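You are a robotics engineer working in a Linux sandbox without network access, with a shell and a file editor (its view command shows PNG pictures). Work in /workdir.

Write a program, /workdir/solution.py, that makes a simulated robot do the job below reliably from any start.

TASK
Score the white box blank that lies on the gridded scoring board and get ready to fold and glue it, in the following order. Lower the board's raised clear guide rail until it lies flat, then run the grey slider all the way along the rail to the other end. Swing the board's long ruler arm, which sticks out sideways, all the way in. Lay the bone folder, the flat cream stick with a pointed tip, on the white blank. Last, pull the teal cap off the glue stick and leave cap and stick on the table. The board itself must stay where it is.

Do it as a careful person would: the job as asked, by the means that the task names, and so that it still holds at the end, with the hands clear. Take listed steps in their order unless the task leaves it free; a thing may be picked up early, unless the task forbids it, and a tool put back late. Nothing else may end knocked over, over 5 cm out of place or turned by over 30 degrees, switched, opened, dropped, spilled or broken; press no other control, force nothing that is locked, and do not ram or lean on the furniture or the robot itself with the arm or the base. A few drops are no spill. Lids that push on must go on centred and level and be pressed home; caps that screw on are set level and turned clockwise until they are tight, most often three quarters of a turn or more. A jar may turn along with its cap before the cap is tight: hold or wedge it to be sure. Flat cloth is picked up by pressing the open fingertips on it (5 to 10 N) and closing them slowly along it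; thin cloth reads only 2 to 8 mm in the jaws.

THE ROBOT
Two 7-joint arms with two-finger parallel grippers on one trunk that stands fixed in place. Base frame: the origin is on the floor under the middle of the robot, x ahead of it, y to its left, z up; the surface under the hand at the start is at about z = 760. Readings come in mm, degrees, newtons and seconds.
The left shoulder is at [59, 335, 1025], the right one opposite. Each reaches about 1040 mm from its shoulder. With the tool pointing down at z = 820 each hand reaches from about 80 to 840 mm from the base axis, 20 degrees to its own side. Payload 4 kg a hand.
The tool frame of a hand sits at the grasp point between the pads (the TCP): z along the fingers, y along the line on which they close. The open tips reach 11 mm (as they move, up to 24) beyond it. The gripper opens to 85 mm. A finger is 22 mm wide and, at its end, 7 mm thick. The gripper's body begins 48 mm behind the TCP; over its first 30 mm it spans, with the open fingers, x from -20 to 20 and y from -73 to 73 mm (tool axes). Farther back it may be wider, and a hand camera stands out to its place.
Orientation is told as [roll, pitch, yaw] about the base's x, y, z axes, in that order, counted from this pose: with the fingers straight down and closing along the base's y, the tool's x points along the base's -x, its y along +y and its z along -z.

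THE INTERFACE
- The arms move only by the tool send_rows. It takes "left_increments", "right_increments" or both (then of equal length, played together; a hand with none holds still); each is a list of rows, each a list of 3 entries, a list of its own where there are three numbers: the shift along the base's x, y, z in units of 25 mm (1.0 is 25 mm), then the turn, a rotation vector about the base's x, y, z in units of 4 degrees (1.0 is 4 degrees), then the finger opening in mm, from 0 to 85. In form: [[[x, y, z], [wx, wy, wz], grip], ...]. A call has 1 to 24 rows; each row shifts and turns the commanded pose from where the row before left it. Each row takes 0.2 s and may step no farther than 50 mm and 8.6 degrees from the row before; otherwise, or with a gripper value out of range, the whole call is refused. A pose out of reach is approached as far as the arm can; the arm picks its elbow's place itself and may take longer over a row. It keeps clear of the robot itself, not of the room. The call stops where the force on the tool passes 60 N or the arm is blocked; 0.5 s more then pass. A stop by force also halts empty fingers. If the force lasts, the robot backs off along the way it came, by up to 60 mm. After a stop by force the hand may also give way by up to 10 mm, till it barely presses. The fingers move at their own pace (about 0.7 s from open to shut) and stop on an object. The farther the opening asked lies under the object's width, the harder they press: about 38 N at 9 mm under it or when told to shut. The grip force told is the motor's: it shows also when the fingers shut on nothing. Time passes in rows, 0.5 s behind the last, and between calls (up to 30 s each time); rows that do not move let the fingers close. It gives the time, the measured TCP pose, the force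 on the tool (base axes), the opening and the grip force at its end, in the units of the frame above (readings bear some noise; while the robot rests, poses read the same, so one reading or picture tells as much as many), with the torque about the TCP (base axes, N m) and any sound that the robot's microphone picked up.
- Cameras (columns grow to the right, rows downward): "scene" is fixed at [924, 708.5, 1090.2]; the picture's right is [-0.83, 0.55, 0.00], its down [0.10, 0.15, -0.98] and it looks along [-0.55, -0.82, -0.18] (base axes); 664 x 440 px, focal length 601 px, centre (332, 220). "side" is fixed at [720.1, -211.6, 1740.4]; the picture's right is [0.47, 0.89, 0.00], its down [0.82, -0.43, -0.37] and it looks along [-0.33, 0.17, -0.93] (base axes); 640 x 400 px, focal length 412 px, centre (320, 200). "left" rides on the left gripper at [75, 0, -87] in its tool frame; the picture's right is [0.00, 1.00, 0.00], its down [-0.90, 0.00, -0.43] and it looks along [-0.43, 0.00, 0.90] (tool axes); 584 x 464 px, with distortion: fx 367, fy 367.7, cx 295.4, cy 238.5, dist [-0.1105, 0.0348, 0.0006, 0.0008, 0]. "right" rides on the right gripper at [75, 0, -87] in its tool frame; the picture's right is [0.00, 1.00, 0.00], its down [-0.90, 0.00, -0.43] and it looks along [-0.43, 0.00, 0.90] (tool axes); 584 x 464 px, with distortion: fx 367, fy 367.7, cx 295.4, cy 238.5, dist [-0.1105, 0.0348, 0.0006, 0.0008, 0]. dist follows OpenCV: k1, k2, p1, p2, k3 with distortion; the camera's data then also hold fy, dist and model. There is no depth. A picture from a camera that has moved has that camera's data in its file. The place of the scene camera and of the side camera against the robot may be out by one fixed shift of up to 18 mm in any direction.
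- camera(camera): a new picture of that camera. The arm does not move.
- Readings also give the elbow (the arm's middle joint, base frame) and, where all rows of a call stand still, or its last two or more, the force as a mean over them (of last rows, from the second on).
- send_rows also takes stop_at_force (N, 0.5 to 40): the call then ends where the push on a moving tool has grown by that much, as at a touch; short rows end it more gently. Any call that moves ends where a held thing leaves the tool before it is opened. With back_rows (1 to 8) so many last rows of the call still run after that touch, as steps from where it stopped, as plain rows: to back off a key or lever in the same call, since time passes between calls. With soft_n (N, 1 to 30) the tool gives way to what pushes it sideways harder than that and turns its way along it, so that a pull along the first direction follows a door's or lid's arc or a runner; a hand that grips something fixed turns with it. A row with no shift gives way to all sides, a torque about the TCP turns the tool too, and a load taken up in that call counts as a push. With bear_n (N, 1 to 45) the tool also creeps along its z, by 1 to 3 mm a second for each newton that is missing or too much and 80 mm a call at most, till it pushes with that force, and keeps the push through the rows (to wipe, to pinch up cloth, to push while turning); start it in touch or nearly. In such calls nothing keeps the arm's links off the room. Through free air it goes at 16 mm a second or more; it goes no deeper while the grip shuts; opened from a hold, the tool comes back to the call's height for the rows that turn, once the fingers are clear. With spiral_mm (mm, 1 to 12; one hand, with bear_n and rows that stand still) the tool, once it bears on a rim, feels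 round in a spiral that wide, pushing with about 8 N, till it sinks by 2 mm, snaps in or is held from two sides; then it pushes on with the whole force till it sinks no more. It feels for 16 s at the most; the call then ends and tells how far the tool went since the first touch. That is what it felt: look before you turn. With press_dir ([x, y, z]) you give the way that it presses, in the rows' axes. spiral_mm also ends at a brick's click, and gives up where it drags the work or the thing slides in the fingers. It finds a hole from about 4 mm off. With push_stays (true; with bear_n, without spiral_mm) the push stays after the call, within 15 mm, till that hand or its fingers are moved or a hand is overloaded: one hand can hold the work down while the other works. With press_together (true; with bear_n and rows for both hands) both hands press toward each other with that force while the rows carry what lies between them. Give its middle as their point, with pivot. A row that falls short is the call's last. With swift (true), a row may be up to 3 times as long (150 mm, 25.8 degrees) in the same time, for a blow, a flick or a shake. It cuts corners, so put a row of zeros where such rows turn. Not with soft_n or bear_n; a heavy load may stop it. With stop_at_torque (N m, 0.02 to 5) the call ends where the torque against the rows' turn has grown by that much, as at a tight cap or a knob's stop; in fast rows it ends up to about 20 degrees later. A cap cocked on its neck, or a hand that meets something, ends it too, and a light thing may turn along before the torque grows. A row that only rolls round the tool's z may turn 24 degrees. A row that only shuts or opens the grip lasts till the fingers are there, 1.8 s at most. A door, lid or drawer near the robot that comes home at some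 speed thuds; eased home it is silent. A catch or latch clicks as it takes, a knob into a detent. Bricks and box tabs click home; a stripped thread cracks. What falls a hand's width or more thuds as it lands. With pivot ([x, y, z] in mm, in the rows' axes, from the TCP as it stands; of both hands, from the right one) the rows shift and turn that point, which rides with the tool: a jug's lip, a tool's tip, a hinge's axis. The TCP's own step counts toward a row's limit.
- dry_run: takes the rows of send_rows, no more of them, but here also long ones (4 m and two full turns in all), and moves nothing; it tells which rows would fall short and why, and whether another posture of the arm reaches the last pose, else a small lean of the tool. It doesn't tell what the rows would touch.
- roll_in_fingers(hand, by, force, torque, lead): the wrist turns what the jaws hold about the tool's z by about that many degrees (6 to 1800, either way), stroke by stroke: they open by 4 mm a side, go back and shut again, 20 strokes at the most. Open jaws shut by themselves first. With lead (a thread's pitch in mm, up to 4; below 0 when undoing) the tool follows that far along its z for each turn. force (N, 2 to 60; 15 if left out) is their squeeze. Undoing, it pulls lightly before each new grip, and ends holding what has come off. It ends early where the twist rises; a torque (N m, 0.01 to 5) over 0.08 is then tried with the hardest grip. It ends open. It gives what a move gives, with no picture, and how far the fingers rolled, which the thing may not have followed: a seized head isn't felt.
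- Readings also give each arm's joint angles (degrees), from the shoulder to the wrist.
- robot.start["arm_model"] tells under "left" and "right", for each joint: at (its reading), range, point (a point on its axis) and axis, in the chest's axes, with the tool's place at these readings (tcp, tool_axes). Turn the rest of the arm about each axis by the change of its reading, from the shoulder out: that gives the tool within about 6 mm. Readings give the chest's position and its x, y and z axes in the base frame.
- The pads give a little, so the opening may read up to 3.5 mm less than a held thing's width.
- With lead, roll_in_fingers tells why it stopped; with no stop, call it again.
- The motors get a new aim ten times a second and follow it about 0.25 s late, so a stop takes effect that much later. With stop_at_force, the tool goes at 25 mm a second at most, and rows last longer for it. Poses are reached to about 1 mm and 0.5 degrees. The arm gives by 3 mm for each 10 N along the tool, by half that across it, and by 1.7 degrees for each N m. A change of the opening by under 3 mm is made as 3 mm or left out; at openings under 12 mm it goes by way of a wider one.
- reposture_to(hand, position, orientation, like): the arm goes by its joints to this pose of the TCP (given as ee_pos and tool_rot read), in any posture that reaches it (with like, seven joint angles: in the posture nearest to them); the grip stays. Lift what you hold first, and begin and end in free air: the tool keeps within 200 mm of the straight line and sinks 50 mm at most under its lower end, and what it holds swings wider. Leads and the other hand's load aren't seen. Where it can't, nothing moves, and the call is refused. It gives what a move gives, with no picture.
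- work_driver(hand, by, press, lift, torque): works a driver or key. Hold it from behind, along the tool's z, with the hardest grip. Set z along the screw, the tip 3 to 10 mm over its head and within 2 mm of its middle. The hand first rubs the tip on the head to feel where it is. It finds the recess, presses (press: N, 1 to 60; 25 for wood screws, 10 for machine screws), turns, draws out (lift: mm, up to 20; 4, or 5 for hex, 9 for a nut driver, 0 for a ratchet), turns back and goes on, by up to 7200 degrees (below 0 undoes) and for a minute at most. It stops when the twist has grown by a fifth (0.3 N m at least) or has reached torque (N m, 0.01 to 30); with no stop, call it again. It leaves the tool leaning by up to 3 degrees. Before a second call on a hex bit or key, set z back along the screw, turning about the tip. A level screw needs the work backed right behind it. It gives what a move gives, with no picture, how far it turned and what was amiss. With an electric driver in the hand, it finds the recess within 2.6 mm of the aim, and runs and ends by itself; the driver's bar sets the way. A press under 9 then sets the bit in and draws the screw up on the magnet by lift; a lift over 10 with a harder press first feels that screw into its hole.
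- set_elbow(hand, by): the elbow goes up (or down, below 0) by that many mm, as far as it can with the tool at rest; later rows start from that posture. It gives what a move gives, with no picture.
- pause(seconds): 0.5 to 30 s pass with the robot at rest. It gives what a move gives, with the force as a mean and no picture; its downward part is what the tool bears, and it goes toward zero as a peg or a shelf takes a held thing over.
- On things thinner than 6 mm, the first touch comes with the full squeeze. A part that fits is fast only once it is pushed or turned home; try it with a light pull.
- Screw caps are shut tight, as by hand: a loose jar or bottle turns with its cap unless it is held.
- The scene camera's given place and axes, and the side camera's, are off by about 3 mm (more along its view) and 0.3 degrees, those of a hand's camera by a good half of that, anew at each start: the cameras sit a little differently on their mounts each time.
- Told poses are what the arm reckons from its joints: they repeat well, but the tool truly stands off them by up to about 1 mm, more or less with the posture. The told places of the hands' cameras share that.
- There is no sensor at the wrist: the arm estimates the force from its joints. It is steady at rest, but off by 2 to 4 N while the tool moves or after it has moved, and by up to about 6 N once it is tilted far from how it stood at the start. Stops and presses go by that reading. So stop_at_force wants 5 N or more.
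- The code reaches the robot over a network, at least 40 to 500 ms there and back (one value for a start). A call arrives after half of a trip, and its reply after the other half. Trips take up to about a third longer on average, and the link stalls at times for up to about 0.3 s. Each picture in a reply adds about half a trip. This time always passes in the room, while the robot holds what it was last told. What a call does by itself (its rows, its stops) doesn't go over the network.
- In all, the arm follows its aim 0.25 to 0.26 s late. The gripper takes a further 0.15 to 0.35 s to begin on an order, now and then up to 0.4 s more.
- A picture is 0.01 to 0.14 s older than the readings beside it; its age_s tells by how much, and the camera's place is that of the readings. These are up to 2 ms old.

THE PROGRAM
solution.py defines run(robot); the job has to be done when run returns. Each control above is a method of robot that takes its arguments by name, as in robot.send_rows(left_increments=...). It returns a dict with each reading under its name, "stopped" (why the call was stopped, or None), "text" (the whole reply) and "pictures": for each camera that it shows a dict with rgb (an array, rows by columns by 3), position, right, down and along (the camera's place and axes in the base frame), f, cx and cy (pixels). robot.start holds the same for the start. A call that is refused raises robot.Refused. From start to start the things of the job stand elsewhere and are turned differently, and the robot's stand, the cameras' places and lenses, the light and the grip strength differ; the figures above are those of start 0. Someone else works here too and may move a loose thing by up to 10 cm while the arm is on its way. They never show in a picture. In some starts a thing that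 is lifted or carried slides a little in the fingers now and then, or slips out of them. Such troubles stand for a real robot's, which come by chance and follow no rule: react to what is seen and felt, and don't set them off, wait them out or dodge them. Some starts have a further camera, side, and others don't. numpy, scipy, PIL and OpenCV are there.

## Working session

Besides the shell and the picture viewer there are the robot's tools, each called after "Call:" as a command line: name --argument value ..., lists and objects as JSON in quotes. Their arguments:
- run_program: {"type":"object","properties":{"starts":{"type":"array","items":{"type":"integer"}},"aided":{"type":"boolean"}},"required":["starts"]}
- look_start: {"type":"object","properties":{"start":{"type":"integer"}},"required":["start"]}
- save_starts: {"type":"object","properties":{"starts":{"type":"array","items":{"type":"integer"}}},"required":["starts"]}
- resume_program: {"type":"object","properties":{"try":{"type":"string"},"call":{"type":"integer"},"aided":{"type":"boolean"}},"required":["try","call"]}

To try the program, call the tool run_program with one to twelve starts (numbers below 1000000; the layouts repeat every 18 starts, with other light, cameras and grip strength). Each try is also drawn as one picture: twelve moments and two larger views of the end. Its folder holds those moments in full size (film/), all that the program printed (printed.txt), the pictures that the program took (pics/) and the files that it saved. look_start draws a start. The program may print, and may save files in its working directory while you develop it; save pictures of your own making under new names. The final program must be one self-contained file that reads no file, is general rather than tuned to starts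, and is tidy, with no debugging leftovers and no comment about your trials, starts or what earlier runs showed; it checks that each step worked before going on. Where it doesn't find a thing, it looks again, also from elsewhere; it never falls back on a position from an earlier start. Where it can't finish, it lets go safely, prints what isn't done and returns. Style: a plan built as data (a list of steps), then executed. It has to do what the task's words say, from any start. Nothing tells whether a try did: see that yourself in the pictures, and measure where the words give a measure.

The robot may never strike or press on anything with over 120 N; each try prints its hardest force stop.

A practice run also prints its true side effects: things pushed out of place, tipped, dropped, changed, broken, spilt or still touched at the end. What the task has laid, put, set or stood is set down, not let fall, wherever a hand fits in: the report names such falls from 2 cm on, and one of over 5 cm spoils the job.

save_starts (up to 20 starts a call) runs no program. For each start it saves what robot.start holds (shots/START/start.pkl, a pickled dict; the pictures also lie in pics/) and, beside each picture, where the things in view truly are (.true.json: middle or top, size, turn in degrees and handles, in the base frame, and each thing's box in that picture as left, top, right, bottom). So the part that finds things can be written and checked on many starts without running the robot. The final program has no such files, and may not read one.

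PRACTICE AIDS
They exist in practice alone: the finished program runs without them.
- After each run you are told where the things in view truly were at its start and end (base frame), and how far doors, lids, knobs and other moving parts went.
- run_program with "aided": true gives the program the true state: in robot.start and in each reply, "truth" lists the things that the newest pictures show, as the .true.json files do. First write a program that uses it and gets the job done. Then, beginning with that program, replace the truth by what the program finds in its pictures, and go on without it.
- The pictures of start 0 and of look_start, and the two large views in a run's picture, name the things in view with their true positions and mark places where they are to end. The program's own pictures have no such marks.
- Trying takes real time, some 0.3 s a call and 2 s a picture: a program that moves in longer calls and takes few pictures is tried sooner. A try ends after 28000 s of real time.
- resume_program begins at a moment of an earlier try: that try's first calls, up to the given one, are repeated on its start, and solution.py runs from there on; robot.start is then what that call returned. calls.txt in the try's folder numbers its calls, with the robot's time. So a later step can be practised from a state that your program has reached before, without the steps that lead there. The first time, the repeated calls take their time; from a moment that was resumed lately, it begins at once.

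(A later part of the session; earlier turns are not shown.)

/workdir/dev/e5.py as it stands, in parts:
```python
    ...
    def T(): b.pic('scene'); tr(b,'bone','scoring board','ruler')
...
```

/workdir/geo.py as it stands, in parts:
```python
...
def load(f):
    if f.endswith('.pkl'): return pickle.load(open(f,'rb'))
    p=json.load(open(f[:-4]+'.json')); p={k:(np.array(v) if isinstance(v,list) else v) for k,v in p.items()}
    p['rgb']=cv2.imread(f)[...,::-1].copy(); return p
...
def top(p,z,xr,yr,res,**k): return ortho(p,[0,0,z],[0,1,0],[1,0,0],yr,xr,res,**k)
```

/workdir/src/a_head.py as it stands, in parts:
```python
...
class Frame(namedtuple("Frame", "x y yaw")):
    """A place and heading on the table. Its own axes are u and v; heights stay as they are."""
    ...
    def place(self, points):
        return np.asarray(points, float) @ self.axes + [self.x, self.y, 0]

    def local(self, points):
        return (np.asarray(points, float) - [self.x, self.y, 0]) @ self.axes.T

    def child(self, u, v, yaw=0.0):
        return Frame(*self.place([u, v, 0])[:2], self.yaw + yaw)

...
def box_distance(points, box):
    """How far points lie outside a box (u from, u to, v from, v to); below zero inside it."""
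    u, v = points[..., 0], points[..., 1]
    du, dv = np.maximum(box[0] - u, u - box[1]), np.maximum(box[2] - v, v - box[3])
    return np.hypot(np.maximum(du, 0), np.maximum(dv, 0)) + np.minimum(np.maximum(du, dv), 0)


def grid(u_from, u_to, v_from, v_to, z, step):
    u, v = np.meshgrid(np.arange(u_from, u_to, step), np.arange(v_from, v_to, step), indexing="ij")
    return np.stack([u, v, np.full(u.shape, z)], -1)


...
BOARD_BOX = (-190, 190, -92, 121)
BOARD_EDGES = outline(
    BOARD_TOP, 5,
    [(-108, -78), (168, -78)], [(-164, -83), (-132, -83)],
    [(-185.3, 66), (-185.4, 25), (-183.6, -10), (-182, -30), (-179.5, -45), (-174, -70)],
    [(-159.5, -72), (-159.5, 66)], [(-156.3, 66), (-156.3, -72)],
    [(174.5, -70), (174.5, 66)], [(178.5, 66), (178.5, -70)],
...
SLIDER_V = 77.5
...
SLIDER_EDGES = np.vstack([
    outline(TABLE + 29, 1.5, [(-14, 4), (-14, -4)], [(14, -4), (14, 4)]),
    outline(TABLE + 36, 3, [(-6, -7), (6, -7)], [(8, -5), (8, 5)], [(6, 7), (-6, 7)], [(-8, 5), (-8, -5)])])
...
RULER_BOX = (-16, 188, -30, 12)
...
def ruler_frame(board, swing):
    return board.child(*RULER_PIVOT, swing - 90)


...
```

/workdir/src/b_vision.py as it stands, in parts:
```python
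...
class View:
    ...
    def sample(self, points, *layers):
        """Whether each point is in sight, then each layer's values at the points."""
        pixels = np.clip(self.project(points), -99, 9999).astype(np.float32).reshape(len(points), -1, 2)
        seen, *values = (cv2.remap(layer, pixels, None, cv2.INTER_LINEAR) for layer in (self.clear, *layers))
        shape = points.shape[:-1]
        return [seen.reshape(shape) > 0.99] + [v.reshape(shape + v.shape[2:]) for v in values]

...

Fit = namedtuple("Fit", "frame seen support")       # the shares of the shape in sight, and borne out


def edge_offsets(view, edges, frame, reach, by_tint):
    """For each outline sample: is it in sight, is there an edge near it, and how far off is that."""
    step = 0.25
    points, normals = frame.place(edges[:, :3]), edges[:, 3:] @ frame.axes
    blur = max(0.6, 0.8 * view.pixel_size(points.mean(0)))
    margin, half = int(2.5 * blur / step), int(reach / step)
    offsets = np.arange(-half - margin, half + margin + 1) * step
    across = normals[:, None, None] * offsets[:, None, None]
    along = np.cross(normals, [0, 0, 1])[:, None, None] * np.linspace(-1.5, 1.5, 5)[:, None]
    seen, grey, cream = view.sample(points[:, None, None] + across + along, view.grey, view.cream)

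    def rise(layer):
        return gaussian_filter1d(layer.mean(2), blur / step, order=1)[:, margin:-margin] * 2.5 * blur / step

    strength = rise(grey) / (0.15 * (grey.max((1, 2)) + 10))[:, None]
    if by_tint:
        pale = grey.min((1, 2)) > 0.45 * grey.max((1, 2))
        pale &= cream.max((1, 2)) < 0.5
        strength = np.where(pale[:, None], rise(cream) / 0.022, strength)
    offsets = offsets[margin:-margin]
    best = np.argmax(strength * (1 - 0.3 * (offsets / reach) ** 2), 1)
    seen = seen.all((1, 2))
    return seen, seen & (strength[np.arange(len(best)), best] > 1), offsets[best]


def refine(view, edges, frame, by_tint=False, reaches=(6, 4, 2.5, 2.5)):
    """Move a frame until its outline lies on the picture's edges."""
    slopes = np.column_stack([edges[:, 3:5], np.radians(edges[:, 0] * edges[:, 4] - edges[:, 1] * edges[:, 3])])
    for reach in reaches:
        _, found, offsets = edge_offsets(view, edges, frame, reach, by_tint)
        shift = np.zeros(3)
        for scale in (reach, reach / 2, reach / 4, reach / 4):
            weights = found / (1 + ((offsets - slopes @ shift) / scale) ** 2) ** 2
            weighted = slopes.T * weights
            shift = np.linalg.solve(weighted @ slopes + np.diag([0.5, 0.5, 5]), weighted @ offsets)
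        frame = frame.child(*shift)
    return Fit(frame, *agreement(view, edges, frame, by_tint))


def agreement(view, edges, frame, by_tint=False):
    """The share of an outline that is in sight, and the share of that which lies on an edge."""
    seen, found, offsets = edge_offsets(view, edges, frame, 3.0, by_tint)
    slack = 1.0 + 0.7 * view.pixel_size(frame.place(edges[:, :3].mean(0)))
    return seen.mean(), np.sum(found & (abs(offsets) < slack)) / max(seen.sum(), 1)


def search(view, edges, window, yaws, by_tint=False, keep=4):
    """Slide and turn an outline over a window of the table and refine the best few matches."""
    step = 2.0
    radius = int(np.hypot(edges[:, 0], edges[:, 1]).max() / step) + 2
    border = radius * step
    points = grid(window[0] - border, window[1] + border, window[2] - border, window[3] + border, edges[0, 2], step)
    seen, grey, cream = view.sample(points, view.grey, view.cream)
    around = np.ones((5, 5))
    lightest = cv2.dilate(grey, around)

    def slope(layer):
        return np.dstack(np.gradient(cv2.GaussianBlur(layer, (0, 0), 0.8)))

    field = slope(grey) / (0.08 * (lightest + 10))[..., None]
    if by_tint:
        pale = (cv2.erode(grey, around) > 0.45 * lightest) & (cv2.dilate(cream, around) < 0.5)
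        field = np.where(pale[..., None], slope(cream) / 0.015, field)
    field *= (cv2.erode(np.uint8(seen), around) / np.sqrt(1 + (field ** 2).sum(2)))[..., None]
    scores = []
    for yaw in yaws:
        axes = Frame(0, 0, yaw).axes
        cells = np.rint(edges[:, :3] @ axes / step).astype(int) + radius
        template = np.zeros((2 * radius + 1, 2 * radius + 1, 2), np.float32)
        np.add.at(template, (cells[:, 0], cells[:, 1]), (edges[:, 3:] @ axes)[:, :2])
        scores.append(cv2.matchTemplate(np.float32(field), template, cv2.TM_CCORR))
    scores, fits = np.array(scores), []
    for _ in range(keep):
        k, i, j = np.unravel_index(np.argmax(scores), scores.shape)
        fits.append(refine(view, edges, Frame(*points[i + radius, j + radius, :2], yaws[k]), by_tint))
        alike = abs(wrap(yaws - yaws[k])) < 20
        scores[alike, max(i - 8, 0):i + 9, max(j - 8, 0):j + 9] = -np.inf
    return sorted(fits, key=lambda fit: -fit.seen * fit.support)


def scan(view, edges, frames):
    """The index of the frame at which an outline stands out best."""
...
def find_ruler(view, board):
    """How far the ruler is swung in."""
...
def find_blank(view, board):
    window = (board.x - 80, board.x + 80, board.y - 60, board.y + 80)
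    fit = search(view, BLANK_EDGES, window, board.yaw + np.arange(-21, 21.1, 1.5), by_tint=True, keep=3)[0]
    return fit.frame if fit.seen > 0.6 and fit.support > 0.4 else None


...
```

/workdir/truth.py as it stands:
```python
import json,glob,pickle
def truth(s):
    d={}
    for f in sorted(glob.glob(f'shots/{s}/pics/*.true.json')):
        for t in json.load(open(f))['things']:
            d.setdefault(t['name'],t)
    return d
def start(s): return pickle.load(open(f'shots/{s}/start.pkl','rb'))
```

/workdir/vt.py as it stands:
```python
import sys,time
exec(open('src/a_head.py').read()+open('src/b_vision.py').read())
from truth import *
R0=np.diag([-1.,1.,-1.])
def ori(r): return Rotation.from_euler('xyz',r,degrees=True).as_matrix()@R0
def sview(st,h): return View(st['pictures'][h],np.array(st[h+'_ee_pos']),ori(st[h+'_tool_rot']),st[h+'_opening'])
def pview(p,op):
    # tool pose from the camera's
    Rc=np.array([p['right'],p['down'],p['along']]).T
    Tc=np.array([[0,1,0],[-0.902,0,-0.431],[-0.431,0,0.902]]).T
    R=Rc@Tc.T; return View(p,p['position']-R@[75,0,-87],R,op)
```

```bash
cd /workdir && for i in 2 3 4 5; do echo "--- e$i"; cat dev/e$i.py; done; cat runs/005_start0/printed.txt | cut -c1-260 | head -60; ls runs/005_start0 runs/005_start0/film
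```

```text
--- e2
def run(robot):
    b=Bot(robot)
    b.move('left',[573,140,900],ori(0,0,0),0)
    b.move('left',[573,140,862],ori(0,0,0),0,still=2)
    b.pic('left')
    def at(th,r=53):
        a=np.radians(th); return [573,116-r*np.cos(a)+3*np.sin(a)+7,784+r*np.sin(a)+3*np.cos(a)+24]
    for t0,t1 in((100,80),(80,60),(60,40),(40,20),(20,8)):
        b.path('left',[(at(t),None,None) for t in np.arange(t0,t1-.1,-4)],still=2,tag=str(t1),stop_at_force=8)
        b.pic('scene'); tr(b,'rail','board','slider')
    p=b.pos('left')
    b.move('left',p-[0,0,16],step=1.5,stop_at_force=6,tag='press')
    print(b.last['text'])
    b.move('left',still=3)
    b.pic('scene'); tr(b,'rail','board','slider')
    b.move('left',p+[0,0,40],ori())
    b.pic('left','c0'); tr(b,'rail','board','slider')
    b.move('left',[740,77,840],ori(0,-10,0),85); b.pic('left','c1')
    b.move('left',[690,77,825],ori(0,-20,0),85); b.pic('left','c2')
    b.move('left',[660,77,860],ori(0,0,0),85); b.pic('left','c3')
    b.move('left',[420,77,860],ori(0,0,0),85); b.pic('left','c4')
    b.move('left',[560,30,980],ori(0,0,0),85); b.pic('left','c5')
    b.move('left',[500,250,1000],ori(0,0,0),85)
    b.move('right',[600,-100,900],ori(0,0,0))
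    b.move('right',[700,20,840],ori(30,0,0)); b.pic('right','c6')
--- e3
def run(robot):
    b=Bot(robot); b.grip['left']=0
    R=ori(0,-20,0)
    def tcp(corner): return np.array(corner)-R@[11,0,24]
    b.path('left',[(tcp([735,77,830]),R,0),(tcp([727,77,789.5]),R,0)],still=2,tag='behind')
    b.pic('left','d0'); tr(b,'slider','board','button')
    for x in (710,690,600,500,430):
        b.move('left',tcp([x,77,789.5]),R,step=8,stop_at_force=10,tag=str(x)); b.pic('left'); tr(b,'slider','board','button')
    b.move('left',tcp([405,77,789.5]),R,step=1.5,stop_at_force=5,tag='end'); b.pic('left','d1'); tr(b,'slider','board','button')
    b.path('left',[(b.pos('left')+[5,0,0],None,None),(b.pos('left')+[5,0,60],None,None),([440,77,860],ori(),85)]); b.pic('left','d2'); tr(b,'slider','board','button','blank','rail')
    b.move('left',[450,300,1000],ori())
    # folder
    R=ori(0,0,-17)
    b.move('right',[494,-271,850],R,40); b.pic('right','f0')
    b.move('right',[494,-271,795],R,40,still=2); b.pic('right','f1')
    b.move('right',[494,-271,772],R,40,step=1.5,stop_at_force=5,tag='touch')
    b.move('right',b.pos('right')+[0,0,2.5],still=2)
    b.move('right',g=10,tag='grip'); b.pic('right','f2'); tr(b,'bone')
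    b.move('right',b.pos('right')+[0,0,12],step=5); b.pic('right','f3'); tr(b,'bone')
    b.move('right',[494,-400,b.pos('right')[2]],ori(),step=20); b.pic('right','f4'); tr(b,'bone')
    b.move('right',[494,-400,775],step=1.5,stop_at_force=5,tag='down'); tr(b,'bone')
    b.move('right',g=40); b.move('right',b.pos('right')+[0,0,80]); b.pic('right','f5'); tr(b,'bone')
    # ruler
    piv=np.array([405,-108,0.])
    def at(th,off=28+7,r=115,z=767+24):
        a=np.radians(th); u=np.array([np.sin(a),-np.cos(a),0]); n=np.array([np.cos(a),np.sin(a),0])
        return piv+r*u-off*n+[0,0,z], ori(0,0,-90+th), 0
    b.path('right',[at(0,45,z=850),at(0,45)],still=2,tag='behind'); b.pic('right','r0')
    for t0,t1 in((0,10),(10,30),(30,60),(60,80)):
        b.path('right',[at(t) for t in np.arange(t0,t1+.1,2.5)],stop_at_force=10,tag=str(t1)); b.pic('right'); tr(b,'ruler','board')
    b.path('right',[at(t) for t in np.arange(80.75,94,.75)],stop_at_force=5,tag='end'); b.pic('right','r1'); tr(b,'ruler','board')
    b.path('right',[(b.pos('right')+[0,-10,0],None,None),(b.pos('right')+[0,-10,60],None,None),([520,-100,900],ori(),85)]); b.pic('right','r2'); tr(b,'ruler','board')
--- e4
def run(robot):
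    b=Bot(robot)
    R=ori()
    b.path('right',[([494,-400,860],R,40),([494,-400,790],R,40)])
    b.move('right',[494,-400,772],R,40,step=1.5,stop_at_force=5,tag='touch')
    b.move('right',b.pos('right')+[0,0,2],still=2)
    b.move('right',g=0,tag='grip'); z=b.pos('right')[2]
    b.path('right',[([494,-400,z+8],None,None),([540,-190,z+8],None,None)],step=25);  b.pic('right','g0'); tr(b,'bone')
    b.path('right',[([540,-180,z+32],None,None),([560,15,z+32],None,None)],step=25); b.pic('right','g1'); tr(b,'bone')
    b.move('right',[560,15,z+12],step=1.5,stop_at_force=5,tag='down'); tr(b,'bone')
    b.move('right',g=34); b.move('right',b.pos('right')+[0,0,100]); b.pic('right','g2'); tr(b,'bone','blank')
    S=np.array([485,280,0.]); phi=35
    H=ori(0,-55,phi); ax=H[:,2]
    G=S+[0,0,803]-10*ax
    d=np.array([np.cos(np.radians(phi)),np.sin(np.radians(phi)),0])
    b.path('left',[([485,330,980],ori(0,0,100),50),([485,330,980],ori(0,0,phi+180),50)])
    b.path('right',[([420,100,930],ori(0,-20,15),60),(G-60*d+[0,0,40],H,60),(G-50*d,H,60)],tag='pre'); b.pic('right','h0'); b.pic('scene')
    b.move('right',G,H,step=15,still=2,tag='in'); b.pic('right','h1')
    b.move('right',g=10,tag='hold'); b.pic('right','h2'); tr(b,'glue')
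    L=ori(0,0,phi+180)
    b.move('left',S+[0,0,900],L,50); b.pic('left','h3')
    r=b.move('left',S+[0,0,853],L,50,step=10,still=2); print(r['text'][-400:]); b.pic('left','h4'); b.pic('scene')
    b.move('left',g=15,tag='cap'); b.show('right'); tr(b,'glue')
    for i in range(5):
        b.move('left',b.pos('left')+[0,0,4+3*i],L,step=3,still=2,tag='pull'); b.show('right'); b.pic('left'); tr(b,'glue')
    b.pic('left','h5'); b.pic('scene')
    p=b.pos('left'); C=S+[0,0,0]+70*d
    b.path('left',[([C[0],C[1],p[2]],None,None),([C[0],C[1],800],None,None)],step=20)
    b.move('left',[C[0],C[1],775],step=1.5,stop_at_force=5,tag='capdown');  b.pic('left','h6'); tr(b,'glue')
    b.move('left',g=45); b.move('left',b.pos('left')+[0,0,150]); b.pic('left','h7'); tr(b,'glue')
    b.move('right',g=60); b.move('right',G-60*d,step=15); b.pic('right','h8'); tr(b,'glue')
    b.path('right',[(G-60*d+[0,0,60],None,None),([420,-100,950],ori(),85)]); b.pic('left','h9'); tr(b,'glue')
--- e5
def run(robot):
    b=Bot(robot)
    def T(): b.pic('scene'); tr(b,'bone','scoring board','ruler')
    T()
    R=ori()
    b.path('right',[([494,-400,860],R,40),([494,-400,790],R,40)]); T()
    b.move('right',[494,-400,772],R,40,step=1.5,stop_at_force=5,tag='touch'); T()
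    b.move('right',b.pos('right')+[0,0,2],still=2)
    b.move('right',g=0,tag='grip'); z=b.pos('right')[2]; T()
    b.path('right',[([494,-400,z+8],None,None),([520,-290,z+8],None,None)],step=25); T()
    b.path('right',[([535,-220,z+8],None,None)],step=25); T()
    b.path('right',[([540,-200,z+8],None,None)],step=25); T()
    b.path('right',[([540,-190,z+8],None,None)],step=25); T()
    b.move('right',[540,-180,z+32],step=25); T()
 right t 107.3 [494.0, -399.1, 789.2] [0.0, 0.0, -0.1] F [0.2, 1.1, -0.9] T [-0.05, -0.09, 0.0] op 40.1 0.1 stop None 
touch right t 109.7 [494.6, -400.3, 782.4] [-0.1, -0.1, -0.1] F [1.5, 0.5, 0.9] T [0.04, 0.15, 0.0] op 40.1 0.1 stop stopped in row 7 (right hand): the force on the tool changed by as much as was asked; the commanded pose now lies on the row's line, as far alo
 right t 111.1 [494.9, -400.5, 784.4] [-0.1, -0.1, -0.1] F [1.1, 0.3, -0.4] T [0.04, 0.11, -0.03] op 40.1 0.0 stop None 
grip right t 112.8 [494.9, -400.5, 784.4] [-0.1, -0.1, -0.1] F [1.1, 0.2, -0.4] T [0.04, 0.1, -0.03] op 22.1 37.2 stop None 
 right t 115.8 [539.6, -189.1, 792.1] [0.0, -0.2, -0.1] F [0.8, -0.5, -1.5] T [0.07, 0.04, 0.04] op 22.1 37.9 stop None 
   truth bone folder [539.0, -189.0, 771.0]  0.0 0
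 right t 119.1 [559.3, 15.1, 816.3] [-0.1, -0.2, -0.1] F [0.2, -0.6, 0.5] T [-0.01, -0.05, 0.03] op 22.1 37.6 stop None 
   truth bone folder [559.0, 15.0, 795.0]  0.0 0
down right t 123.4 [561.3, 15.0, 803.7] [0.0, -0.3, -0.1] F [1.0, 0.0, 3.1] T [-0.11, 0.26, -0.18] op 22.1 37.6 stop stopped in row 14 (right hand): the force on the tool changed by as much as was asked; the commanded pose now lies on the row's line, as far al
   truth bone folder [561.0, 15.0, 783.0]  0.0 0
 right t 124.9 [560.9, 14.5, 802.8] [0.0, -0.2, -0.1] F [0.6, -0.6, 1.6] T [0.12, 0.06, -0.17] op 33.7 0.1 stop None 
 right t 126.4 [560.7, 14.2, 903.0] [0.1, -0.2, -0.1] F [0.6, 0.3, -0.4] T [-0.11, -0.04, -0.14] op 34.0 0.1 stop None 
   truth bone folder [561.0, 15.0, 783.0]  0.0 0
   truth white box blank [560.0, 32.0, 779.0]   
   truth orange box blank [715.0, 335.0, 760.0]   
 left t 134.2 [485.5, 329.6, 980.0] [0.2, 0.2, -145.2] F [-1.5, 0.8, -0.9] T [-0.08, -0.04, 0.02] op 50.3 0.1 stop None 
pre right t 138.1 [436.9, 246.7, 809.6] [0.0, -54.9, 35.0] F [1.2, -0.1, -0.1] T [0.13, 0.19, -0.09] op 59.8 0.1 stop None 
in right t 141.1 [478.3, 275.6, 808.0] [0.0, -54.8, 35.1] F [0.6, -1.2, -0.9] T [0.26, 0.09, -0.06] op 59.8 0.0 stop None 
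hold right t 143.5 [478.2, 275.6, 808.2] [0.0, -54.8, 35.1] F [0.5, -1.2, -0.8] T [0.26, 0.08, -0.06] op 23.5 38.3 stop None 
   truth glue stick [485.0, 280.0, 801.0]  -90.0 0
   truth glue stick cap [485.0, 280.0, 839.0]  -90.0 0
 left t 145.4 [484.7, 279.9, 900.1] [-0.2, -0.1, -144.7] F [0.2, -0.2, -1.3] T [-0.02, 0.28, 0.08] op 50.3 0.1 stop None 
 left t 148.2 [484.7, 279.7, 853.3] [0.2, -0.1, -145.1] F [-0.7, -0.1, -2.1] T [-0.06, 0.09, 0.15] op 50.3 0.0 stop None 
, -1.4, -0.7]
right_mean force: [0.42, -1.41, -0.66]
right_ft_torque: [0.28, 0.07, -0.05]
right_opening: 23.5
right_finger_force: 37.7
right_joint angles: [56.9, 57.4, -13.6, 93.5, 126.7, 39.1, 38.5]
right_elbow: [258.0, -36.9, 1253.0]
left joints allow a turn about the tool's z of: [280.0, -180.0]
chest position: [-0.0, -0.2, 1024.7]
chest axes: [[1.0, 0.0, 0.0], [0.0, 1.0, 0.0], [0.0, 0.0, 1.0]]
cap left t 151.8 [484.6, 279.9, 853.4] [0.2, -0.1, -145.1] F [-0.7, 0.1, -2.1] T [-0.03, 0.08, 0.17] op 24.5 37.3 stop None 
 right t 151.8 [478.3, 275.5, 808.2] [0.0, -54.9, 35.1] F [0.8, -1.7, -0.3] T [0.24, 0.09, -0.05] op 23.5 38.0 stop None 
   truth glue stick [485.0, 280.0, 801.0]  -90.0 0
   truth glue stick cap [485.0, 280.0, 839.0]  -90.0 0
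pull left t 153.5 [484.7, 280.3, 855.9] [0.1, 0.0, -145.1] F [-0.4, 0.8, -6.3] T [0.02, 0.08, 0.13] op 24.5 37.8 stop None 
 right t 153.5 [478.7, 276.0, 810.7] [0.1, -55.0, 35.0] F [2.1, -2.2, 2.4] T [0.23, 0.22, 0.08] op 23.5 38.0 stop None 
   truth glue stick [485.0, 281.0, 804.0]  -90.0 0
   truth glue stick cap [485.0, 281.0, 842.0]  -90.0 0
pull left t 156.1 [485.8, 279.2, 865.0] [-0.1, 0.0, -144.9] F [-1.4, -1.1, -0.7] T [0.05, -0.07, 0.18] op 24.5 37.3 stop None 
 right t 156.1 [477.9, 275.7, 808.1] [-0.1, -54.8, 35.2] F [1.4, -0.7, 0.8] T [0.13, 0.24, 0.0] op 23.5 37.6 stop None 
   truth glue stick [485.0, 280.0, 801.0]  -90.0 0
   truth glue stick cap [486.0, 279.0, 851.0]  -90.0 0
pull left t 158.7 [484.9, 279.9, 873.7] [-0.2, 0.0, -144.9] F [-1.7, -0.1, -2.3] T [-0.04, -0.09, 0.18] op 24.5 37.1 stop None 
 right t 158.7 [478.2, 275.6, 808.2] [0.0, -54.8, 35.1] F [1.3, -0.9, 0.5] T [0.17, 0.27, 0.02] op 23.5 37.5 stop None 
   truth glue stick [485.0, 280.0, 802.0]  -90.0 0
   truth glue stick cap [485.0, 280.0, 860.0]  -90.0 0
pull left t 161.7 [484.9, 279.5, 886.7] [-0.2, 0.0, -144.9] F [-0.6, 0.7, -2.1] T [-0.07, 0.17, 0.11] op 24.5 37.7 stop None 
 right t 161.7 [478.1, 275.7, 808.2] [0.0, -54.8, 35.1] F [1.2, -0.8, 0.4] T [0.18, 0.28, 0.03] op 23.5 37.9 stop None 
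   truth glue stick [485.0, 280.0, 802.0]  -90.0 0
   truth glue stick cap [485.0, 280.0, 873.0]  -90.0 0
pull left t 164.7 [485.2, 279.6, 903.2] [0.3, 0.1, -144.9] F [-1.4, -0.5, -1.0] T [0.18, -0.09, 0.1] op 24.5 37.4 stop None 
 right t 164.7 [478.1, 275.6, 808.2] [0.0, -54.8, 35.1] F [1.2, -0.8, 0.3] T [0.18, 0.26, 0.01] op 23.5 37.5 stop None 
   truth glue stick [485.0, 280.0, 802.0]  -90.0 0
   truth glue stick cap [486.0, 280.0, 889.0]  -90.0 0
 left t 169.2 [542.9, 320.5, 799.9] [0.3, 0.1, -144.9] F [-2.1, 0.5, -0.2] T [0.01, -0.19, 0.1] op 24.5 37.2 stop None 
capdown left t 172.4 [542.5, 320.3, 786.6] [0.2, 0.1, -144.9] F [-2.1, 0.3, 0.1] T [0.04, -0.14, -0.05] op 24.1 36.8 stop stopped in row 12 (left hand): the force on the tool changed by as much as was asked; the commanded pose now lies on the row's line, as fa
   truth glue stick [485.0, 280.0, 802.0]  -90.0 0
runs/005_start0:
calls.txt
film
film.png
g0.pkl
g1.pkl
g2.pkl
h0.pkl
h1.pkl
h2.pkl
h3.pkl
h4.pkl
h5.pkl
h6.pkl
h7.pkl
h8.pkl
h9.pkl
pics
printed.txt
solution.py

runs/005_start0/film:
00_24s.png
01_37s.png
02_51s.png
03_64s.png
04_76s.png
05_89s.png
06_107s.png
07_123s.png
08_139s.png
09_149s.png
10_166s.png
11_185s.png
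```

View /workdir/start0/pics/000_side.png

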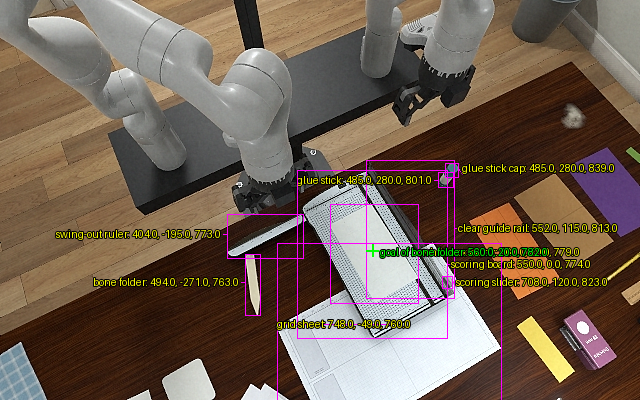

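View /workdir/start0/pics/000_right.png

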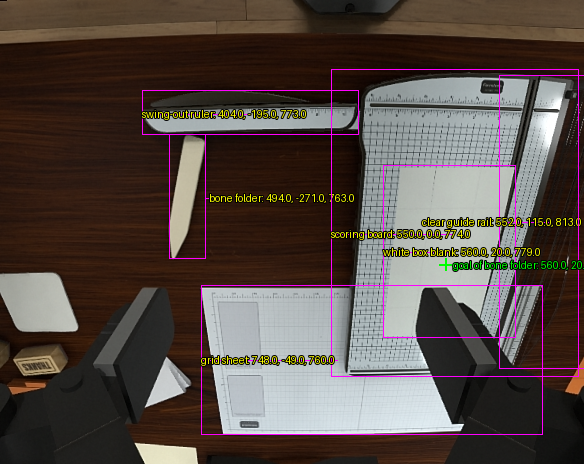

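```bash
cd /workdir && cat > t3.py <<'E'
from vt import *
ims=[]
for s in (0,1,2,3,4,5,6,7,8):
    st=start(s); T=truth(s); c=T['scoring board']['centre']; v=sview(st,'left')
    B=Frame(c[0],c[1],0)
    g=B.place(grid(-190,190,-100,125,779.5,1.0))
    seen,rgb,cr=v.sample(g,v.rgb,v.cream)
    m=np.median(cr[130:270,80:130])
    a=np.clip(128+(cr-m)*1500,0,255)
    im=np.hstack([rgb[...,::-1],np.dstack([a]*3)]); ims.append(im)
cv2.imwrite('v/m.png',np.vstack([np.hstack(ims[i:i+3]) for i in (0,3,6)]))
E
python3 t3.py
```

```text
[ WARN:0@0.984] global loadsave.cpp:1063 imwrite_ Unsupported depth image for selected encoder is fallbacked to CV_8U.
```

View /workdir/v/m.png

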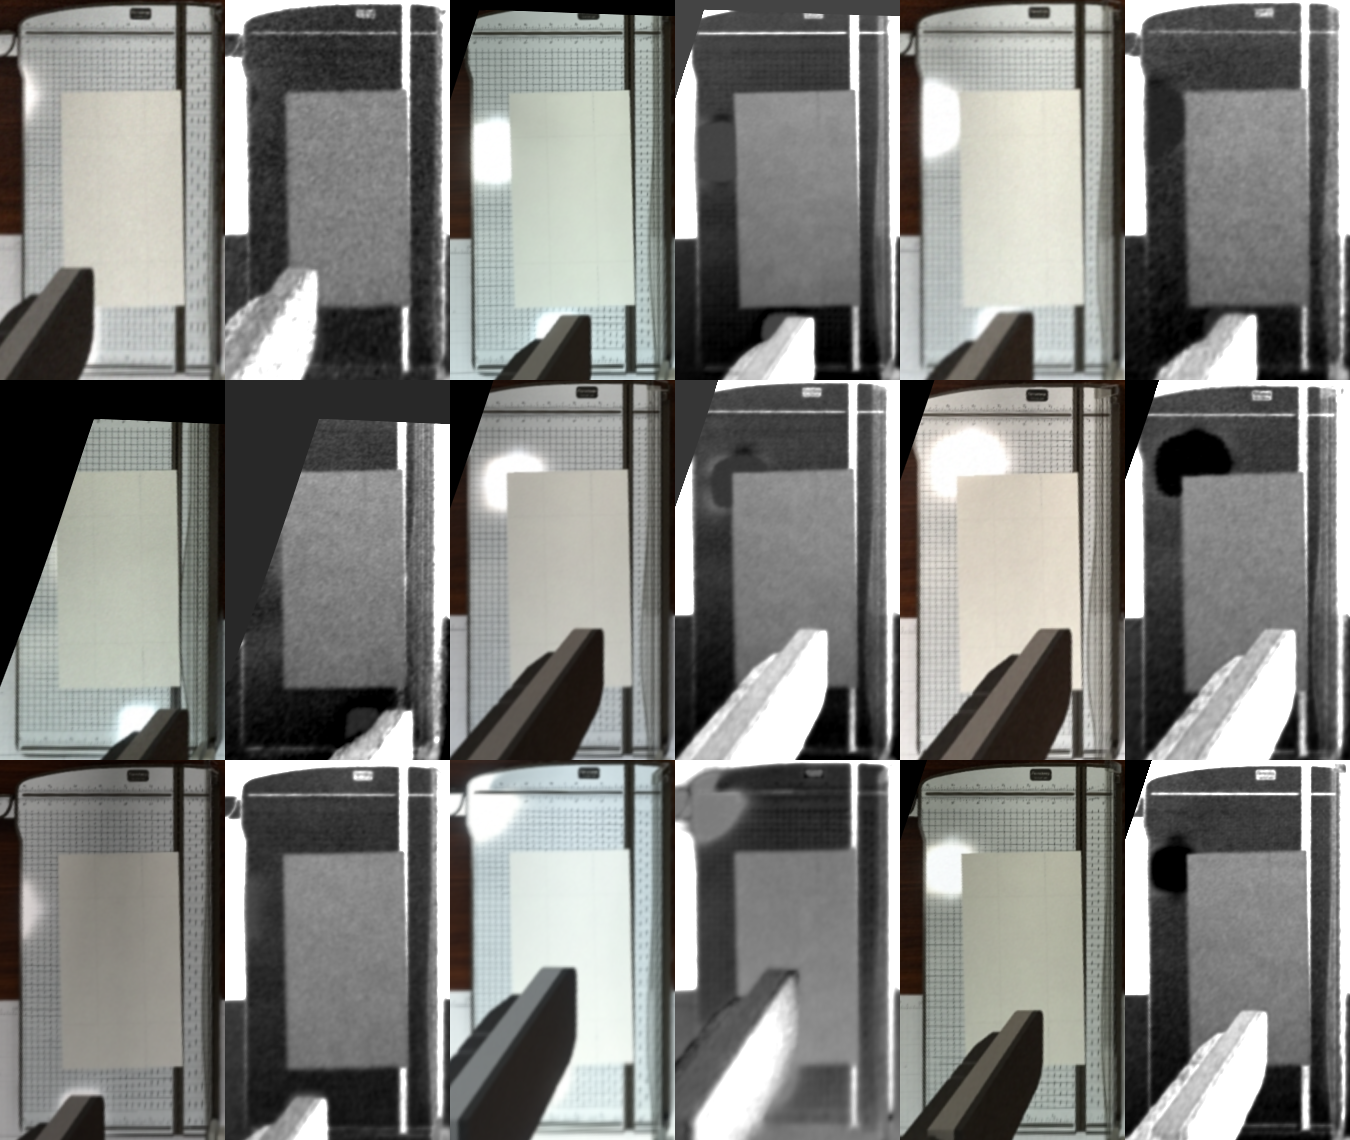

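```bash
cd /workdir && python3 - <<'E'
import re
s=open('src/b_vision.py').read()
s=s.replace('''Fit = namedtuple("Fit", "frame seen support")       # the shares of the shape in sight, and borne out
''','''Fit = namedtuple("Fit", "frame seen support")       # the shares of the shape in sight, and borne out

# An outline is told by its brightness, or between pale surfaces by its creamier tint.
Cues = namedtuple("Cues", "grey tint")
GREY, TINT, EITHER = Cues(True, False), Cues(False, True), Cues(True, True)
''')
s=s.replace("def edge_offsets(view, edges, frame, reach, by_tint):","def edge_offsets(view, edges, frame, reach, cues):")
s=s.replace("""    strength = rise(grey) / (0.15 * (grey.max((1, 2)) + 10))[:, None]
    if by_tint:""","""    strength = cues.grey * rise(grey) / (0.15 * (grey.max((1, 2)) + 10))[:, None]
    if cues.tint:""")
s=s.replace("def refine(view, edges, frame, by_tint=False, reaches=(6, 4, 2.5, 2.5)):","def refine(view, edges, frame, cues=GREY, reaches=(6, 6, 4, 4, 2.5, 2.5)):")
s=s.replace("edge_offsets(view, edges, frame, reach, by_tint)","edge_offsets(view, edges, frame, reach, cues)")
s=s.replace("agreement(view, edges, frame, by_tint))","agreement(view, edges, frame, cues))")
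s=s.replace("def agreement(view, edges, frame, by_tint=False):","def agreement(view, edges, frame, cues=GREY):")
s=s.replace("edge_offsets(view, edges, frame, 3.0, by_tint)","edge_offsets(view, edges, frame, 3.0, cues)")
s=s.replace("def search(view, edges, window, yaws, by_tint=False, keep=4):","def search(view, edges, window, yaws, cues=GREY, keep=4):")
s=s.replace("""    field = slope(grey) / (0.08 * (lightest + 10))[..., None]
    if by_tint:""","""    field = cues.grey * slope(grey) / (0.08 * (lightest + 10))[..., None]
    if cues.tint:""")
s=s.replace("yaws[k]), by_tint))","yaws[k]), cues))")
s=s.replace("np.arange(-21, 21.1, 1.5), by_tint=True, keep=3)","np.arange(-21, 21.1, 1.5), TINT, keep=2)")
s=s.replace("by_tint=True","EITHER")
assert 'by_tint' not in s
open('src/b_vision.py','w').write(s)
E
sed -i 's/by_tint=True, keep=3/TINT, keep=2/' t1.py
cat > t4.py <<'E'
from vt import *
import pickle
P=lambda f: pickle.load(open('runs/'+f+'.pkl','rb'))
for f,op,B in [('003_start0/c3',85,(550,0)),('003_start0/c5',85,(550,0)),('003_start0/c4',85,(550,0)),('003_start0/c1',85,(550,0)),('004_start0/d2',85,(549,0)),('004_start0/r2',85,(549,3)),('005_start0/g2',34,(550,11.5))]:
    v=pview(P(f),op); b=refine(v,BOARD_EDGES,Frame(*B,0)); print(f,np.round(b.frame,1),'%.2f %.2f'%b[1:])
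    for near in (158,-147):
        places = np.arange(near - 30, near + 30, 0.2); frames = [b.frame.child(u, SLIDER_V) for u in places]; k=scan(v,SLIDER_EDGES,frames)
        print('    slider',round(places[k],1),np.round(agreement(v,SLIDER_EDGES,frames[k]),2))
    print('    ruler',find_ruler(v,b.frame),'blank',find_blank(v,b.frame))
E
python3 t4.py; python3 t1.py 0 1 2 3 4 5 6 7 8
```

```text
003_start0/c3 [ 5.504e+02  2.100e+00 -2.000e-01] 0.18 1.00
    slider 158.8 [1.   0.79]
    slider -177.0 [0. 0.]
    ruler None blank None
003_start0/c5 [ 5.503e+02  1.600e+00 -2.000e-01] 0.50 1.00
    slider 158.2 [1.   0.71]
    slider -119.4 [0. 0.]
    ruler None blank Frame(x=np.float64(559.1639104435716), y=np.float64(21.332329361701248), yaw=np.float64(1.159895516601943))
003_start0/c4 [550.2   2.   -0. ] 0.53 1.00
    slider 128.0 [0. 0.]
    slider -174.2 [1.   0.33]
    ruler None blank None
003_start0/c1 [ 5.509e+02  1.800e+00 -2.000e-01] 0.23 1.00
    slider 156.4 [1.   0.83]
    slider -177.0 [0. 0.]
    ruler None blank None
004_start0/d2 [5.49e+02 2.20e+00 2.00e-01] 0.52 0.90
    slider 128.0 [0. 0.]
    slider -147.8 [1. 1.]
    ruler None blank None
004_start0/r2 [5.49e+02 1.70e+00 1.00e-01] 0.23 1.00
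    slider 128.0 [0. 0.]
    slider -177.0 [0. 0.]
    ruler 89.50000000000009 blank Frame(x=np.float64(558.1323415626221), y=np.float64(20.950541623895965), yaw=np.float64(1.3640295414657313))
005_start0/g2 [5.48e+02 1.20e+01 3.00e-01] 0.18 1.00
    slider 128.0 [0. 0.]
    slider -177.0 [0. 0.]
    ruler 89.30000000000008 blank None
  0 |r B -0.3 -1.5 -0.2 (0.87 0.86) bl   8  20 1.1 (0.83 0.94) ru 0.8 F -1.1  1.1 -0.0 760 5.6s |l B  0.4  2.3 -0.2 (0.79 1.00) bl   8  20 1.3 (0.76 0.68) G [0.2 1.3] 0.78 0.35 1.4s
  1 |r B -0.8  3.2 -0.1 (0.88 0.79) bl   9  20 1.3 (0.84 0.89) ru 1.0 F None 5.6s |l B  0.6  1.4  0.2 (0.65 0.94) bl   9  20 1.4 (0.80 0.85) G [-1.9  0.4] 0.82 0.30 1.4s
  2 |r B -0.3 -2.2 -0.3 (0.82 1.00) bl   8  20 1.1 (0.81 0.91) ru 1.0 F -2.6 -1.2  0.4 760 6.0s |l B -0.7  1.2 -0.1 (0.78 0.99) bl   9  19 0.9 (0.73 0.80) G [0.  1.3] 0.77 0.32 1.3s
  3 |r B -0.7  3.6  0.1 (0.79 0.79) bl   9  20 1.4 (0.66 0.98) ru 0.9 F  0.7  0.7  0.1 760 4.9s |l B 116.2 200.2 -0.7 (0.99 0.19) bl  21  24 -1.5 (1.00 0.13) G [-0.8 -2. ] 0.88 0.22 1.4s
  4 |r B -0.4 -1.9 -0.1 (0.91 0.95) bl   9  20 1.1 (0.92 0.75) ru 0.9 F None 5.6s |l B -0.9 -1.8 -0.4 (0.68 0.92) bl   9  20 0.9 (0.67 0.89) G [-0.7  0.4] 0.83 0.33 1.4s
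  5 |r B -1.6 -2.0 -0.2 (0.82 1.00) bl   8  20 1.1 (0.77 0.97) ru 1.0 F -139.2 274.6 -85.5 760 5.6s |l B  2.3 -2.0 -0.4 (0.68 0.96) bl   9  20 1.2 (0.66 0.76) G [1.9 0.4] 0.77 0.34 1.4s
  6 |r B  3.1 -3.7 -0.3 (0.83 1.00) bl   8  20 1.0 (0.81 0.94) ru 0.7 F  1.3 -3.2 -0.0 760 5.7s |l B  2.3 -0.2 -0.1 (0.83 1.00) bl   8  20 1.1 (0.88 0.92) G [ 0.1 -1.7] 0.77 0.31 1.5s
  7 |r B -0.7  0.1 -0.4 (0.73 0.86) bl   9  20 0.8 (0.59 0.98) ru 1.0 F None 5.5s |l B -0.1  0.8 -0.1 (0.72 0.96) bl   8  20 1.0 (0.52 0.84) G [-0.6 -0.9] 0.85 0.35 1.7s
  8 |r B  1.4 -3.2 -0.2 (0.36 1.00) bl   9  20 1.3 (0.48 0.93) ru 0.8 F None 6.0s |l B  1.4  3.0 -0.0 (0.78 0.91) bl   8  20 0.9 (0.66 0.91) G [0.1 0.2] 0.81 0.34 1.6s
```

```bash
cd /workdir && python3 - <<'E'
from truth import *
import numpy as np
st=start(0)
print({k:type(v).__name__ for k,v in st.items()})
for h in ('left','right'):
    m=st['arm_model'][h]
    print(h, m if not isinstance(m,dict) else {k:v for k,v in m.items()})
for s in range(18):
    st=start(s); print(s,st['left_ee_pos'],st['left_tool_rot'],st['right_ee_pos'],st['right_tool_rot'],st['left_joint angles'][6],st['right_joint angles'][6],st['chest position'],list(st['pictures']))
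E
grep -h "allow a turn" runs/*/printed.txt | head
```

```text
{'stopped': 'NoneType', 'text': 'str', 'time_s': 'float', 'left_ee_pos': 'list', 'left_tool_rot': 'list', 'left_wrist_force': 'list', 'left_ft_torque': 'list', 'left_opening': 'float', 'left_finger_force': 'float', 'left_joint angles': 'list', 'left_elbow': 'list', 'right_ee_pos': 'list', 'right_tool_rot': 'list', 'right_wrist_force': 'list', 'right_ft_torque': 'list', 'right_opening': 'float', 'right_finger_force': 'float', 'right_joint angles': 'list', 'right_elbow': 'list', 'chest position': 'list', 'chest axes': 'list', 'pictures': 'dict', 'arm_model': 'dict'}
left {'at': [-9.96, 17.73, -47.32, 80.61, 12.94, 87.21, 143.4], 'range': [[-175.0, 175.0], [-126.0, 126.0], [-175.0, 175.0], [2.0, 145.0], [-175.0, 175.0], [-117.0, 117.0], [-175.0, 175.0]], 'point': [[60.0, 330.0, -128.4], [59.1, 335.3, 0.0], [121.1, 352.7, 200.4], [180.5, 358.7, 402.2], [344.0, 229.6, 393.6], [428.8, 166.3, 388.5], [428.8, 166.1, 221.0]], 'axis': [[0.0, 0.0, -1.0], [-0.173, 0.9849, 0.0], [0.2999, 0.0527, 0.9525], [0.5724, 0.7889, -0.2238], [0.8019, -0.5955, -0.0483], [0.5962, 0.8028, -0.0001], [0.0003, -0.0003, -1.0]], 'slides': [False, False, False, False, False, False, False], 'tcp': [428.8, 166.1, 79.0], 'tool_axes': [[-1.0, -0.0001, -0.0003], [-0.0001, 1.0, -0.0003], [0.0003, -0.0003, -1.0]]}
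right {'at': [-4.44, 20.26, -42.53, 87.05, 13.82, 78.1, 140.82], 'range': [[-175.0, 175.0], [-126.0, 126.0], [-175.0, 175.0], [2.0, 145.0], [-175.0, 175.0], [-117.0, 117.0], [-175.0, 175.0]], 'point': [[60.0, -330.0, -128.4], [59.6, -335.4, 0.0], [131.7, -347.4, 197.4], [200.7, -348.0, 396.2], [355.1, -214.2, 354.7], [435.3, -148.6, 332.8], [435.1, -148.4, 165.3]], 'axis': [[0.0, 0.0, 1.0], [0.0775, 0.997, 0.0], [-0.3452, 0.0268, -0.9381], [-0.5751, 0.7839, 0.234], [-0.7585, -0.6181, 0.2066], [-0.6317, 0.7752, 0.0004], [0.0006, 0.0, 1.0]], 'slides': [False, False, False, False, False, False, False], 'tcp': [435.0, -148.4, 23.3], 'tool_axes': [[-1.0, 0.0, 0.0006], [0.0, 1.0, 0.0], [-0.0006, 0.0, -1.0]]}
0 [428.7, 166.1, 1103.8] [0.0, 0.0, 0.0] [435.0, -148.5, 1048.0] [0.0, 0.0, 0.0] 143.4 140.8 [-0.0, -0.2, 1024.7] ['scene', 'right', 'left', 'side']
1 [507.7, 193.1, 1053.1] [-0.1, 0.1, 0.2] [437.0, -143.0, 1062.6] [0.0, -0.1, 0.0] 147.2 142.8 [-0.1, -0.1, 1024.7] ['scene', 'right', 'left', 'side']
2 [404.6, 217.5, 1120.9] [0.0, 0.1, -0.1] [421.5, -184.4, 1107.8] [0.1, -0.1, -0.1] 136.2 141.6 [0.0, -0.1, 1024.8] ['scene', 'right', 'left', 'side']
3 [484.2, 246.7, 1039.3] [0.0, 0.0, 0.0] [415.5, -196.9, 1080.4] [0.1, 0.0, 0.0] 162.1 137.4 [0.0, -0.1, 1024.8] ['scene', 'right', 'left', 'side']
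4 [501.4, 208.8, 1037.7] [0.1, 0.0, -0.1] [441.9, -126.7, 1083.6] [0.1, 0.0, 0.0] 146.5 142.4 [0.0, 0.1, 1024.7] ['scene', 'right', 'left', 'side']
5 [420.4, 186.3, 1068.7] [0.0, 0.0, 0.0] [384.9, -251.8, 1125.7] [0.2, -0.1, 0.0] 149.4 136.4 [-0.0, 0.1, 1024.9] ['scene', 'right', 'left', 'side']
6 [439.4, 135.4, 1120.2] [0.0, 0.0, 0.0] [400.9, -226.2, 1096.7] [-0.1, -0.1, 0.0] 144.6 132.1 [-0.1, -0.2, 1024.7] ['scene', 'right', 'left', 'side']
7 [409.2, 209.6, 1112.7] [0.0, 0.0, 0.0] [508.9, -191.1, 1044.9] [0.0, 0.1, -0.1] 158.0 145.3 [-0.1, 0.2, 1024.9] ['scene', 'right', 'left', 'side']
8 [512.7, 179.9, 1026.9] [0.0, -0.1, 0.0] [485.3, -243.9, 1030.5] [0.0, 0.0, 0.0] 148.9 146.7 [0.0, 0.0, 1025.0] ['scene', 'right', 'left', 'side']
9 [507.2, 195.9, 1049.7] [0.0, 0.0, 0.0] [434.2, -152.3, 1121.8] [0.0, -0.1, -0.1] 147.4 145.6 [0.0, 0.0, 1024.7] ['scene', 'right', 'left', 'side']
10 [515.9, 170.9, 1045.4] [-0.1, -0.1, -0.1] [434.5, -150.7, 1098.1] [0.0, 0.0, -0.1] 143.9 145.9 [-0.2, -0.1, 1024.8] ['scene', 'right', 'left', 'side']
11 [420.9, 185.1, 1075.3] [0.0, 0.0, 0.0] [509.1, -190.1, 1046.8] [0.0, 0.0, 0.0] 153.1 144.2 [0.0, 0.1, 1024.9] ['scene', 'right', 'left', 'side']
12 [421.4, 183.9, 1107.3] [0.0, 0.0, 0.0] [406.4, -216.3, 1104.9] [0.0, -0.1, 0.0] 153.7 133.4 [-0.0, -0.0, 1024.8] ['scene', 'right', 'left', 'side']
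13 [431.9, 157.5, 1117.7] [0.0, 0.0, 0.1] [421.7, -182.9, 1123.2] [0.0, 0.0, -0.1] 148.2 146.7 [-0.0, 0.0, 1024.9] ['scene', 'right', 'left', 'side']
14 [398.7, 229.1, 1126.6] [0.0, 0.0, 0.1] [436.3, -145.2, 1053.9] [0.0, 0.0, 0.0] 135.5 142.0 [-0.0, -0.1, 1024.7] ['scene', 'right', 'left', 'side']
15 [508.9, 191.0, 1037.2] [0.0, 0.0, 0.0] [464.8, -281.5, 1026.0] [0.0, 0.0, 0.0] 149.0 141.2 [-0.1, 0.1, 1024.7] ['scene', 'right', 'left', 'side']
16 [499.8, 211.3, 1035.7] [0.0, 0.1, 0.0] [439.8, -134.6, 1071.4] [0.0, 0.0, 0.0] 142.1 140.2 [-0.1, -0.0, 1024.8] ['scene', 'right', 'left', 'side']
17 [426.2, 171.9, 1079.1] [0.0, 0.0, -0.1] [421.9, -182.2, 1091.4] [0.1, 0.0, 0.0] 147.4 146.0 [-0.0, 0.1, 1024.8] ['scene', 'right', 'left', 'side']
left joints allow a turn about the tool's z of: [50.0, -360.0]
['stopped', 'text', 'time_s', 'left_ee_pos', 'left_tool_rot', 'left_wrist_force', 'left_ft_torque', 'left_opening', 'left_finger_force', 'left_joint angles', 'left_elbow', 'right_ee_pos', 'right_tool_rot', 'right_wrist_force', 'right_ft_torque', 'right_opening', 'right_finger_force', 'right_joint angles', 'right_elbow', "left joints allow a turn about the tool's z of", 'chest position', 'chest axes', 'truth', 'pictures'] []
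left joints allow a turn about the tool's z of: [60.0, -360.0]
left joints allow a turn about the tool's z of: [280.0, -180.0]
```

```bash
cd /workdir && python3 - <<'E'
from vt import *
for s in range(18):
    T=truth(s); c=T['scoring board']['centre']; B=Frame(c[0],c[1],0); q=T['bone folder']
    F=Frame(*q['centre'][:2],q['yaw']); l=B.local([F.x,F.y,0])
    pts=F.place([[u,v,0] for u in np.linspace(-73,72,15) for v in(-11,11)])
    print(s,c[:2],'folder u,v',l[:2],'yaw',q['yaw'],'to board %.0f'%box_distance(B.local(pts),BOARD_BOX).min(),'to ruler %.0f'%box_distance(ruler_frame(B,0).local(pts),RULER_BOX).min(), sorted(T))if s==0 else print(s,c[:2],'folder u,v',l[:2],'yaw',q['yaw'],'to board %.0f'%box_distance(B.local(pts),BOARD_BOX).min(),'to ruler %.0f'%box_distance(ruler_frame(B,0).local(pts),RULER_BOX).min())
E
```

```text
0 [550.0, 0.0] folder u,v [ -56. -271.] yaw -17.0 to board 147 to ruler 4 ['bone folder', 'clear guide rail', 'glue stick', 'glue stick cap', 'grid sheet', 'scoring board', 'scoring button', 'scoring slider', 'swing-out ruler', 'white box blank']
1 [550.0, 0.0] folder u,v [  20. -363.] yaw 63.0 to board 202 to ruler 156
2 [500.0, 0.0] folder u,v [ -81. -457.] yaw -41.0 to board 309 to ruler 105
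3 [500.0, 0.0] folder u,v [-159. -400.] yaw -169.0 to board 283 to ruler 86
4 [600.0, 0.0] folder u,v [ -31. -247.] yaw -47.0 to board 94 to ruler 44
5 [550.0, -50.0] folder u,v [  -5. -420.] yaw 177.0 to board 313 to ruler 123
6 [500.0, -50.0] folder u,v [ -95. -360.] yaw 17.0 to board 236 to ruler 61
7 [600.0, 0.0] folder u,v [ -42. -326.] yaw 80.0 to board 161 to ruler 84
8 [600.0, 0.0] folder u,v [  33. -365.] yaw -75.0 to board 200 to ruler 136
9 [500.0, 0.0] folder u,v [ -15. -314.] yaw 111.0 to board 151 to ruler 82
10 [550.0, 0.0] folder u,v [ -50. -399.] yaw 73.0 to board 235 to ruler 99
11 [550.0, 0.0] folder u,v [ -34. -268.] yaw 37.0 to board 124 to ruler 35
12 [600.0, -50.0] folder u,v [  20. -324.] yaw -104.0 to board 159 to ruler 144
13 [550.0, 0.0] folder u,v [ -33. -396.] yaw -8.0 to board 283 to ruler 84
14 [550.0, 50.0] folder u,v [ -13. -364.] yaw 112.0 to board 201 to ruler 83
15 [600.0, -50.0] folder u,v [ -24. -423.] yaw 94.0 to board 258 to ruler 109
16 [550.0, 0.0] folder u,v [ -75. -316.] yaw 161.0 to board 190 to ruler -6
17 [550.0, 0.0] folder u,v [  11. -277.] yaw 112.0 to board 114 to ruler 107
```

```bash
cd /workdir && cat > t5.py <<'E'
from vt import *
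import geo
st=start(16); p=st['pictures']['right']; T=truth(16); print(T['bone folder'],T['swing-out ruler'])
a=geo.top(p,768,(360,560),(-380,-180),0.3,grid=20)
import pickle
P=lambda f: pickle.load(open('runs/'+f+'.pkl','rb'))
b=cv2.resize(P('003_start0/c6')['rgb'][...,::-1],(839,667),interpolation=cv2.INTER_CUBIC)
cv2.imwrite('v/m.png',np.hstack([a[:667],b]))
E
python3 t5.py
```

```text
{'name': 'bone folder', 'centre': [475.0, -316.0, 763.0], 'size': [147.0, 22.0, 6.0], 'yaw': 161.0, 'tilt': 0, 'foot_top_z': [760.0, 766.0]} {'name': 'swing-out ruler', 'centre': [404.0, -195.0, 773.0], 'handles': [[404.0, -241.0, 773.0]], 'moves': 'turns', 'axis': [0.0, 0.0, 1.0], 'pivot': [405.0, -108.0, 770.0], 'now': 0.0, 'shut_open': [88.0, 0.0]}
```

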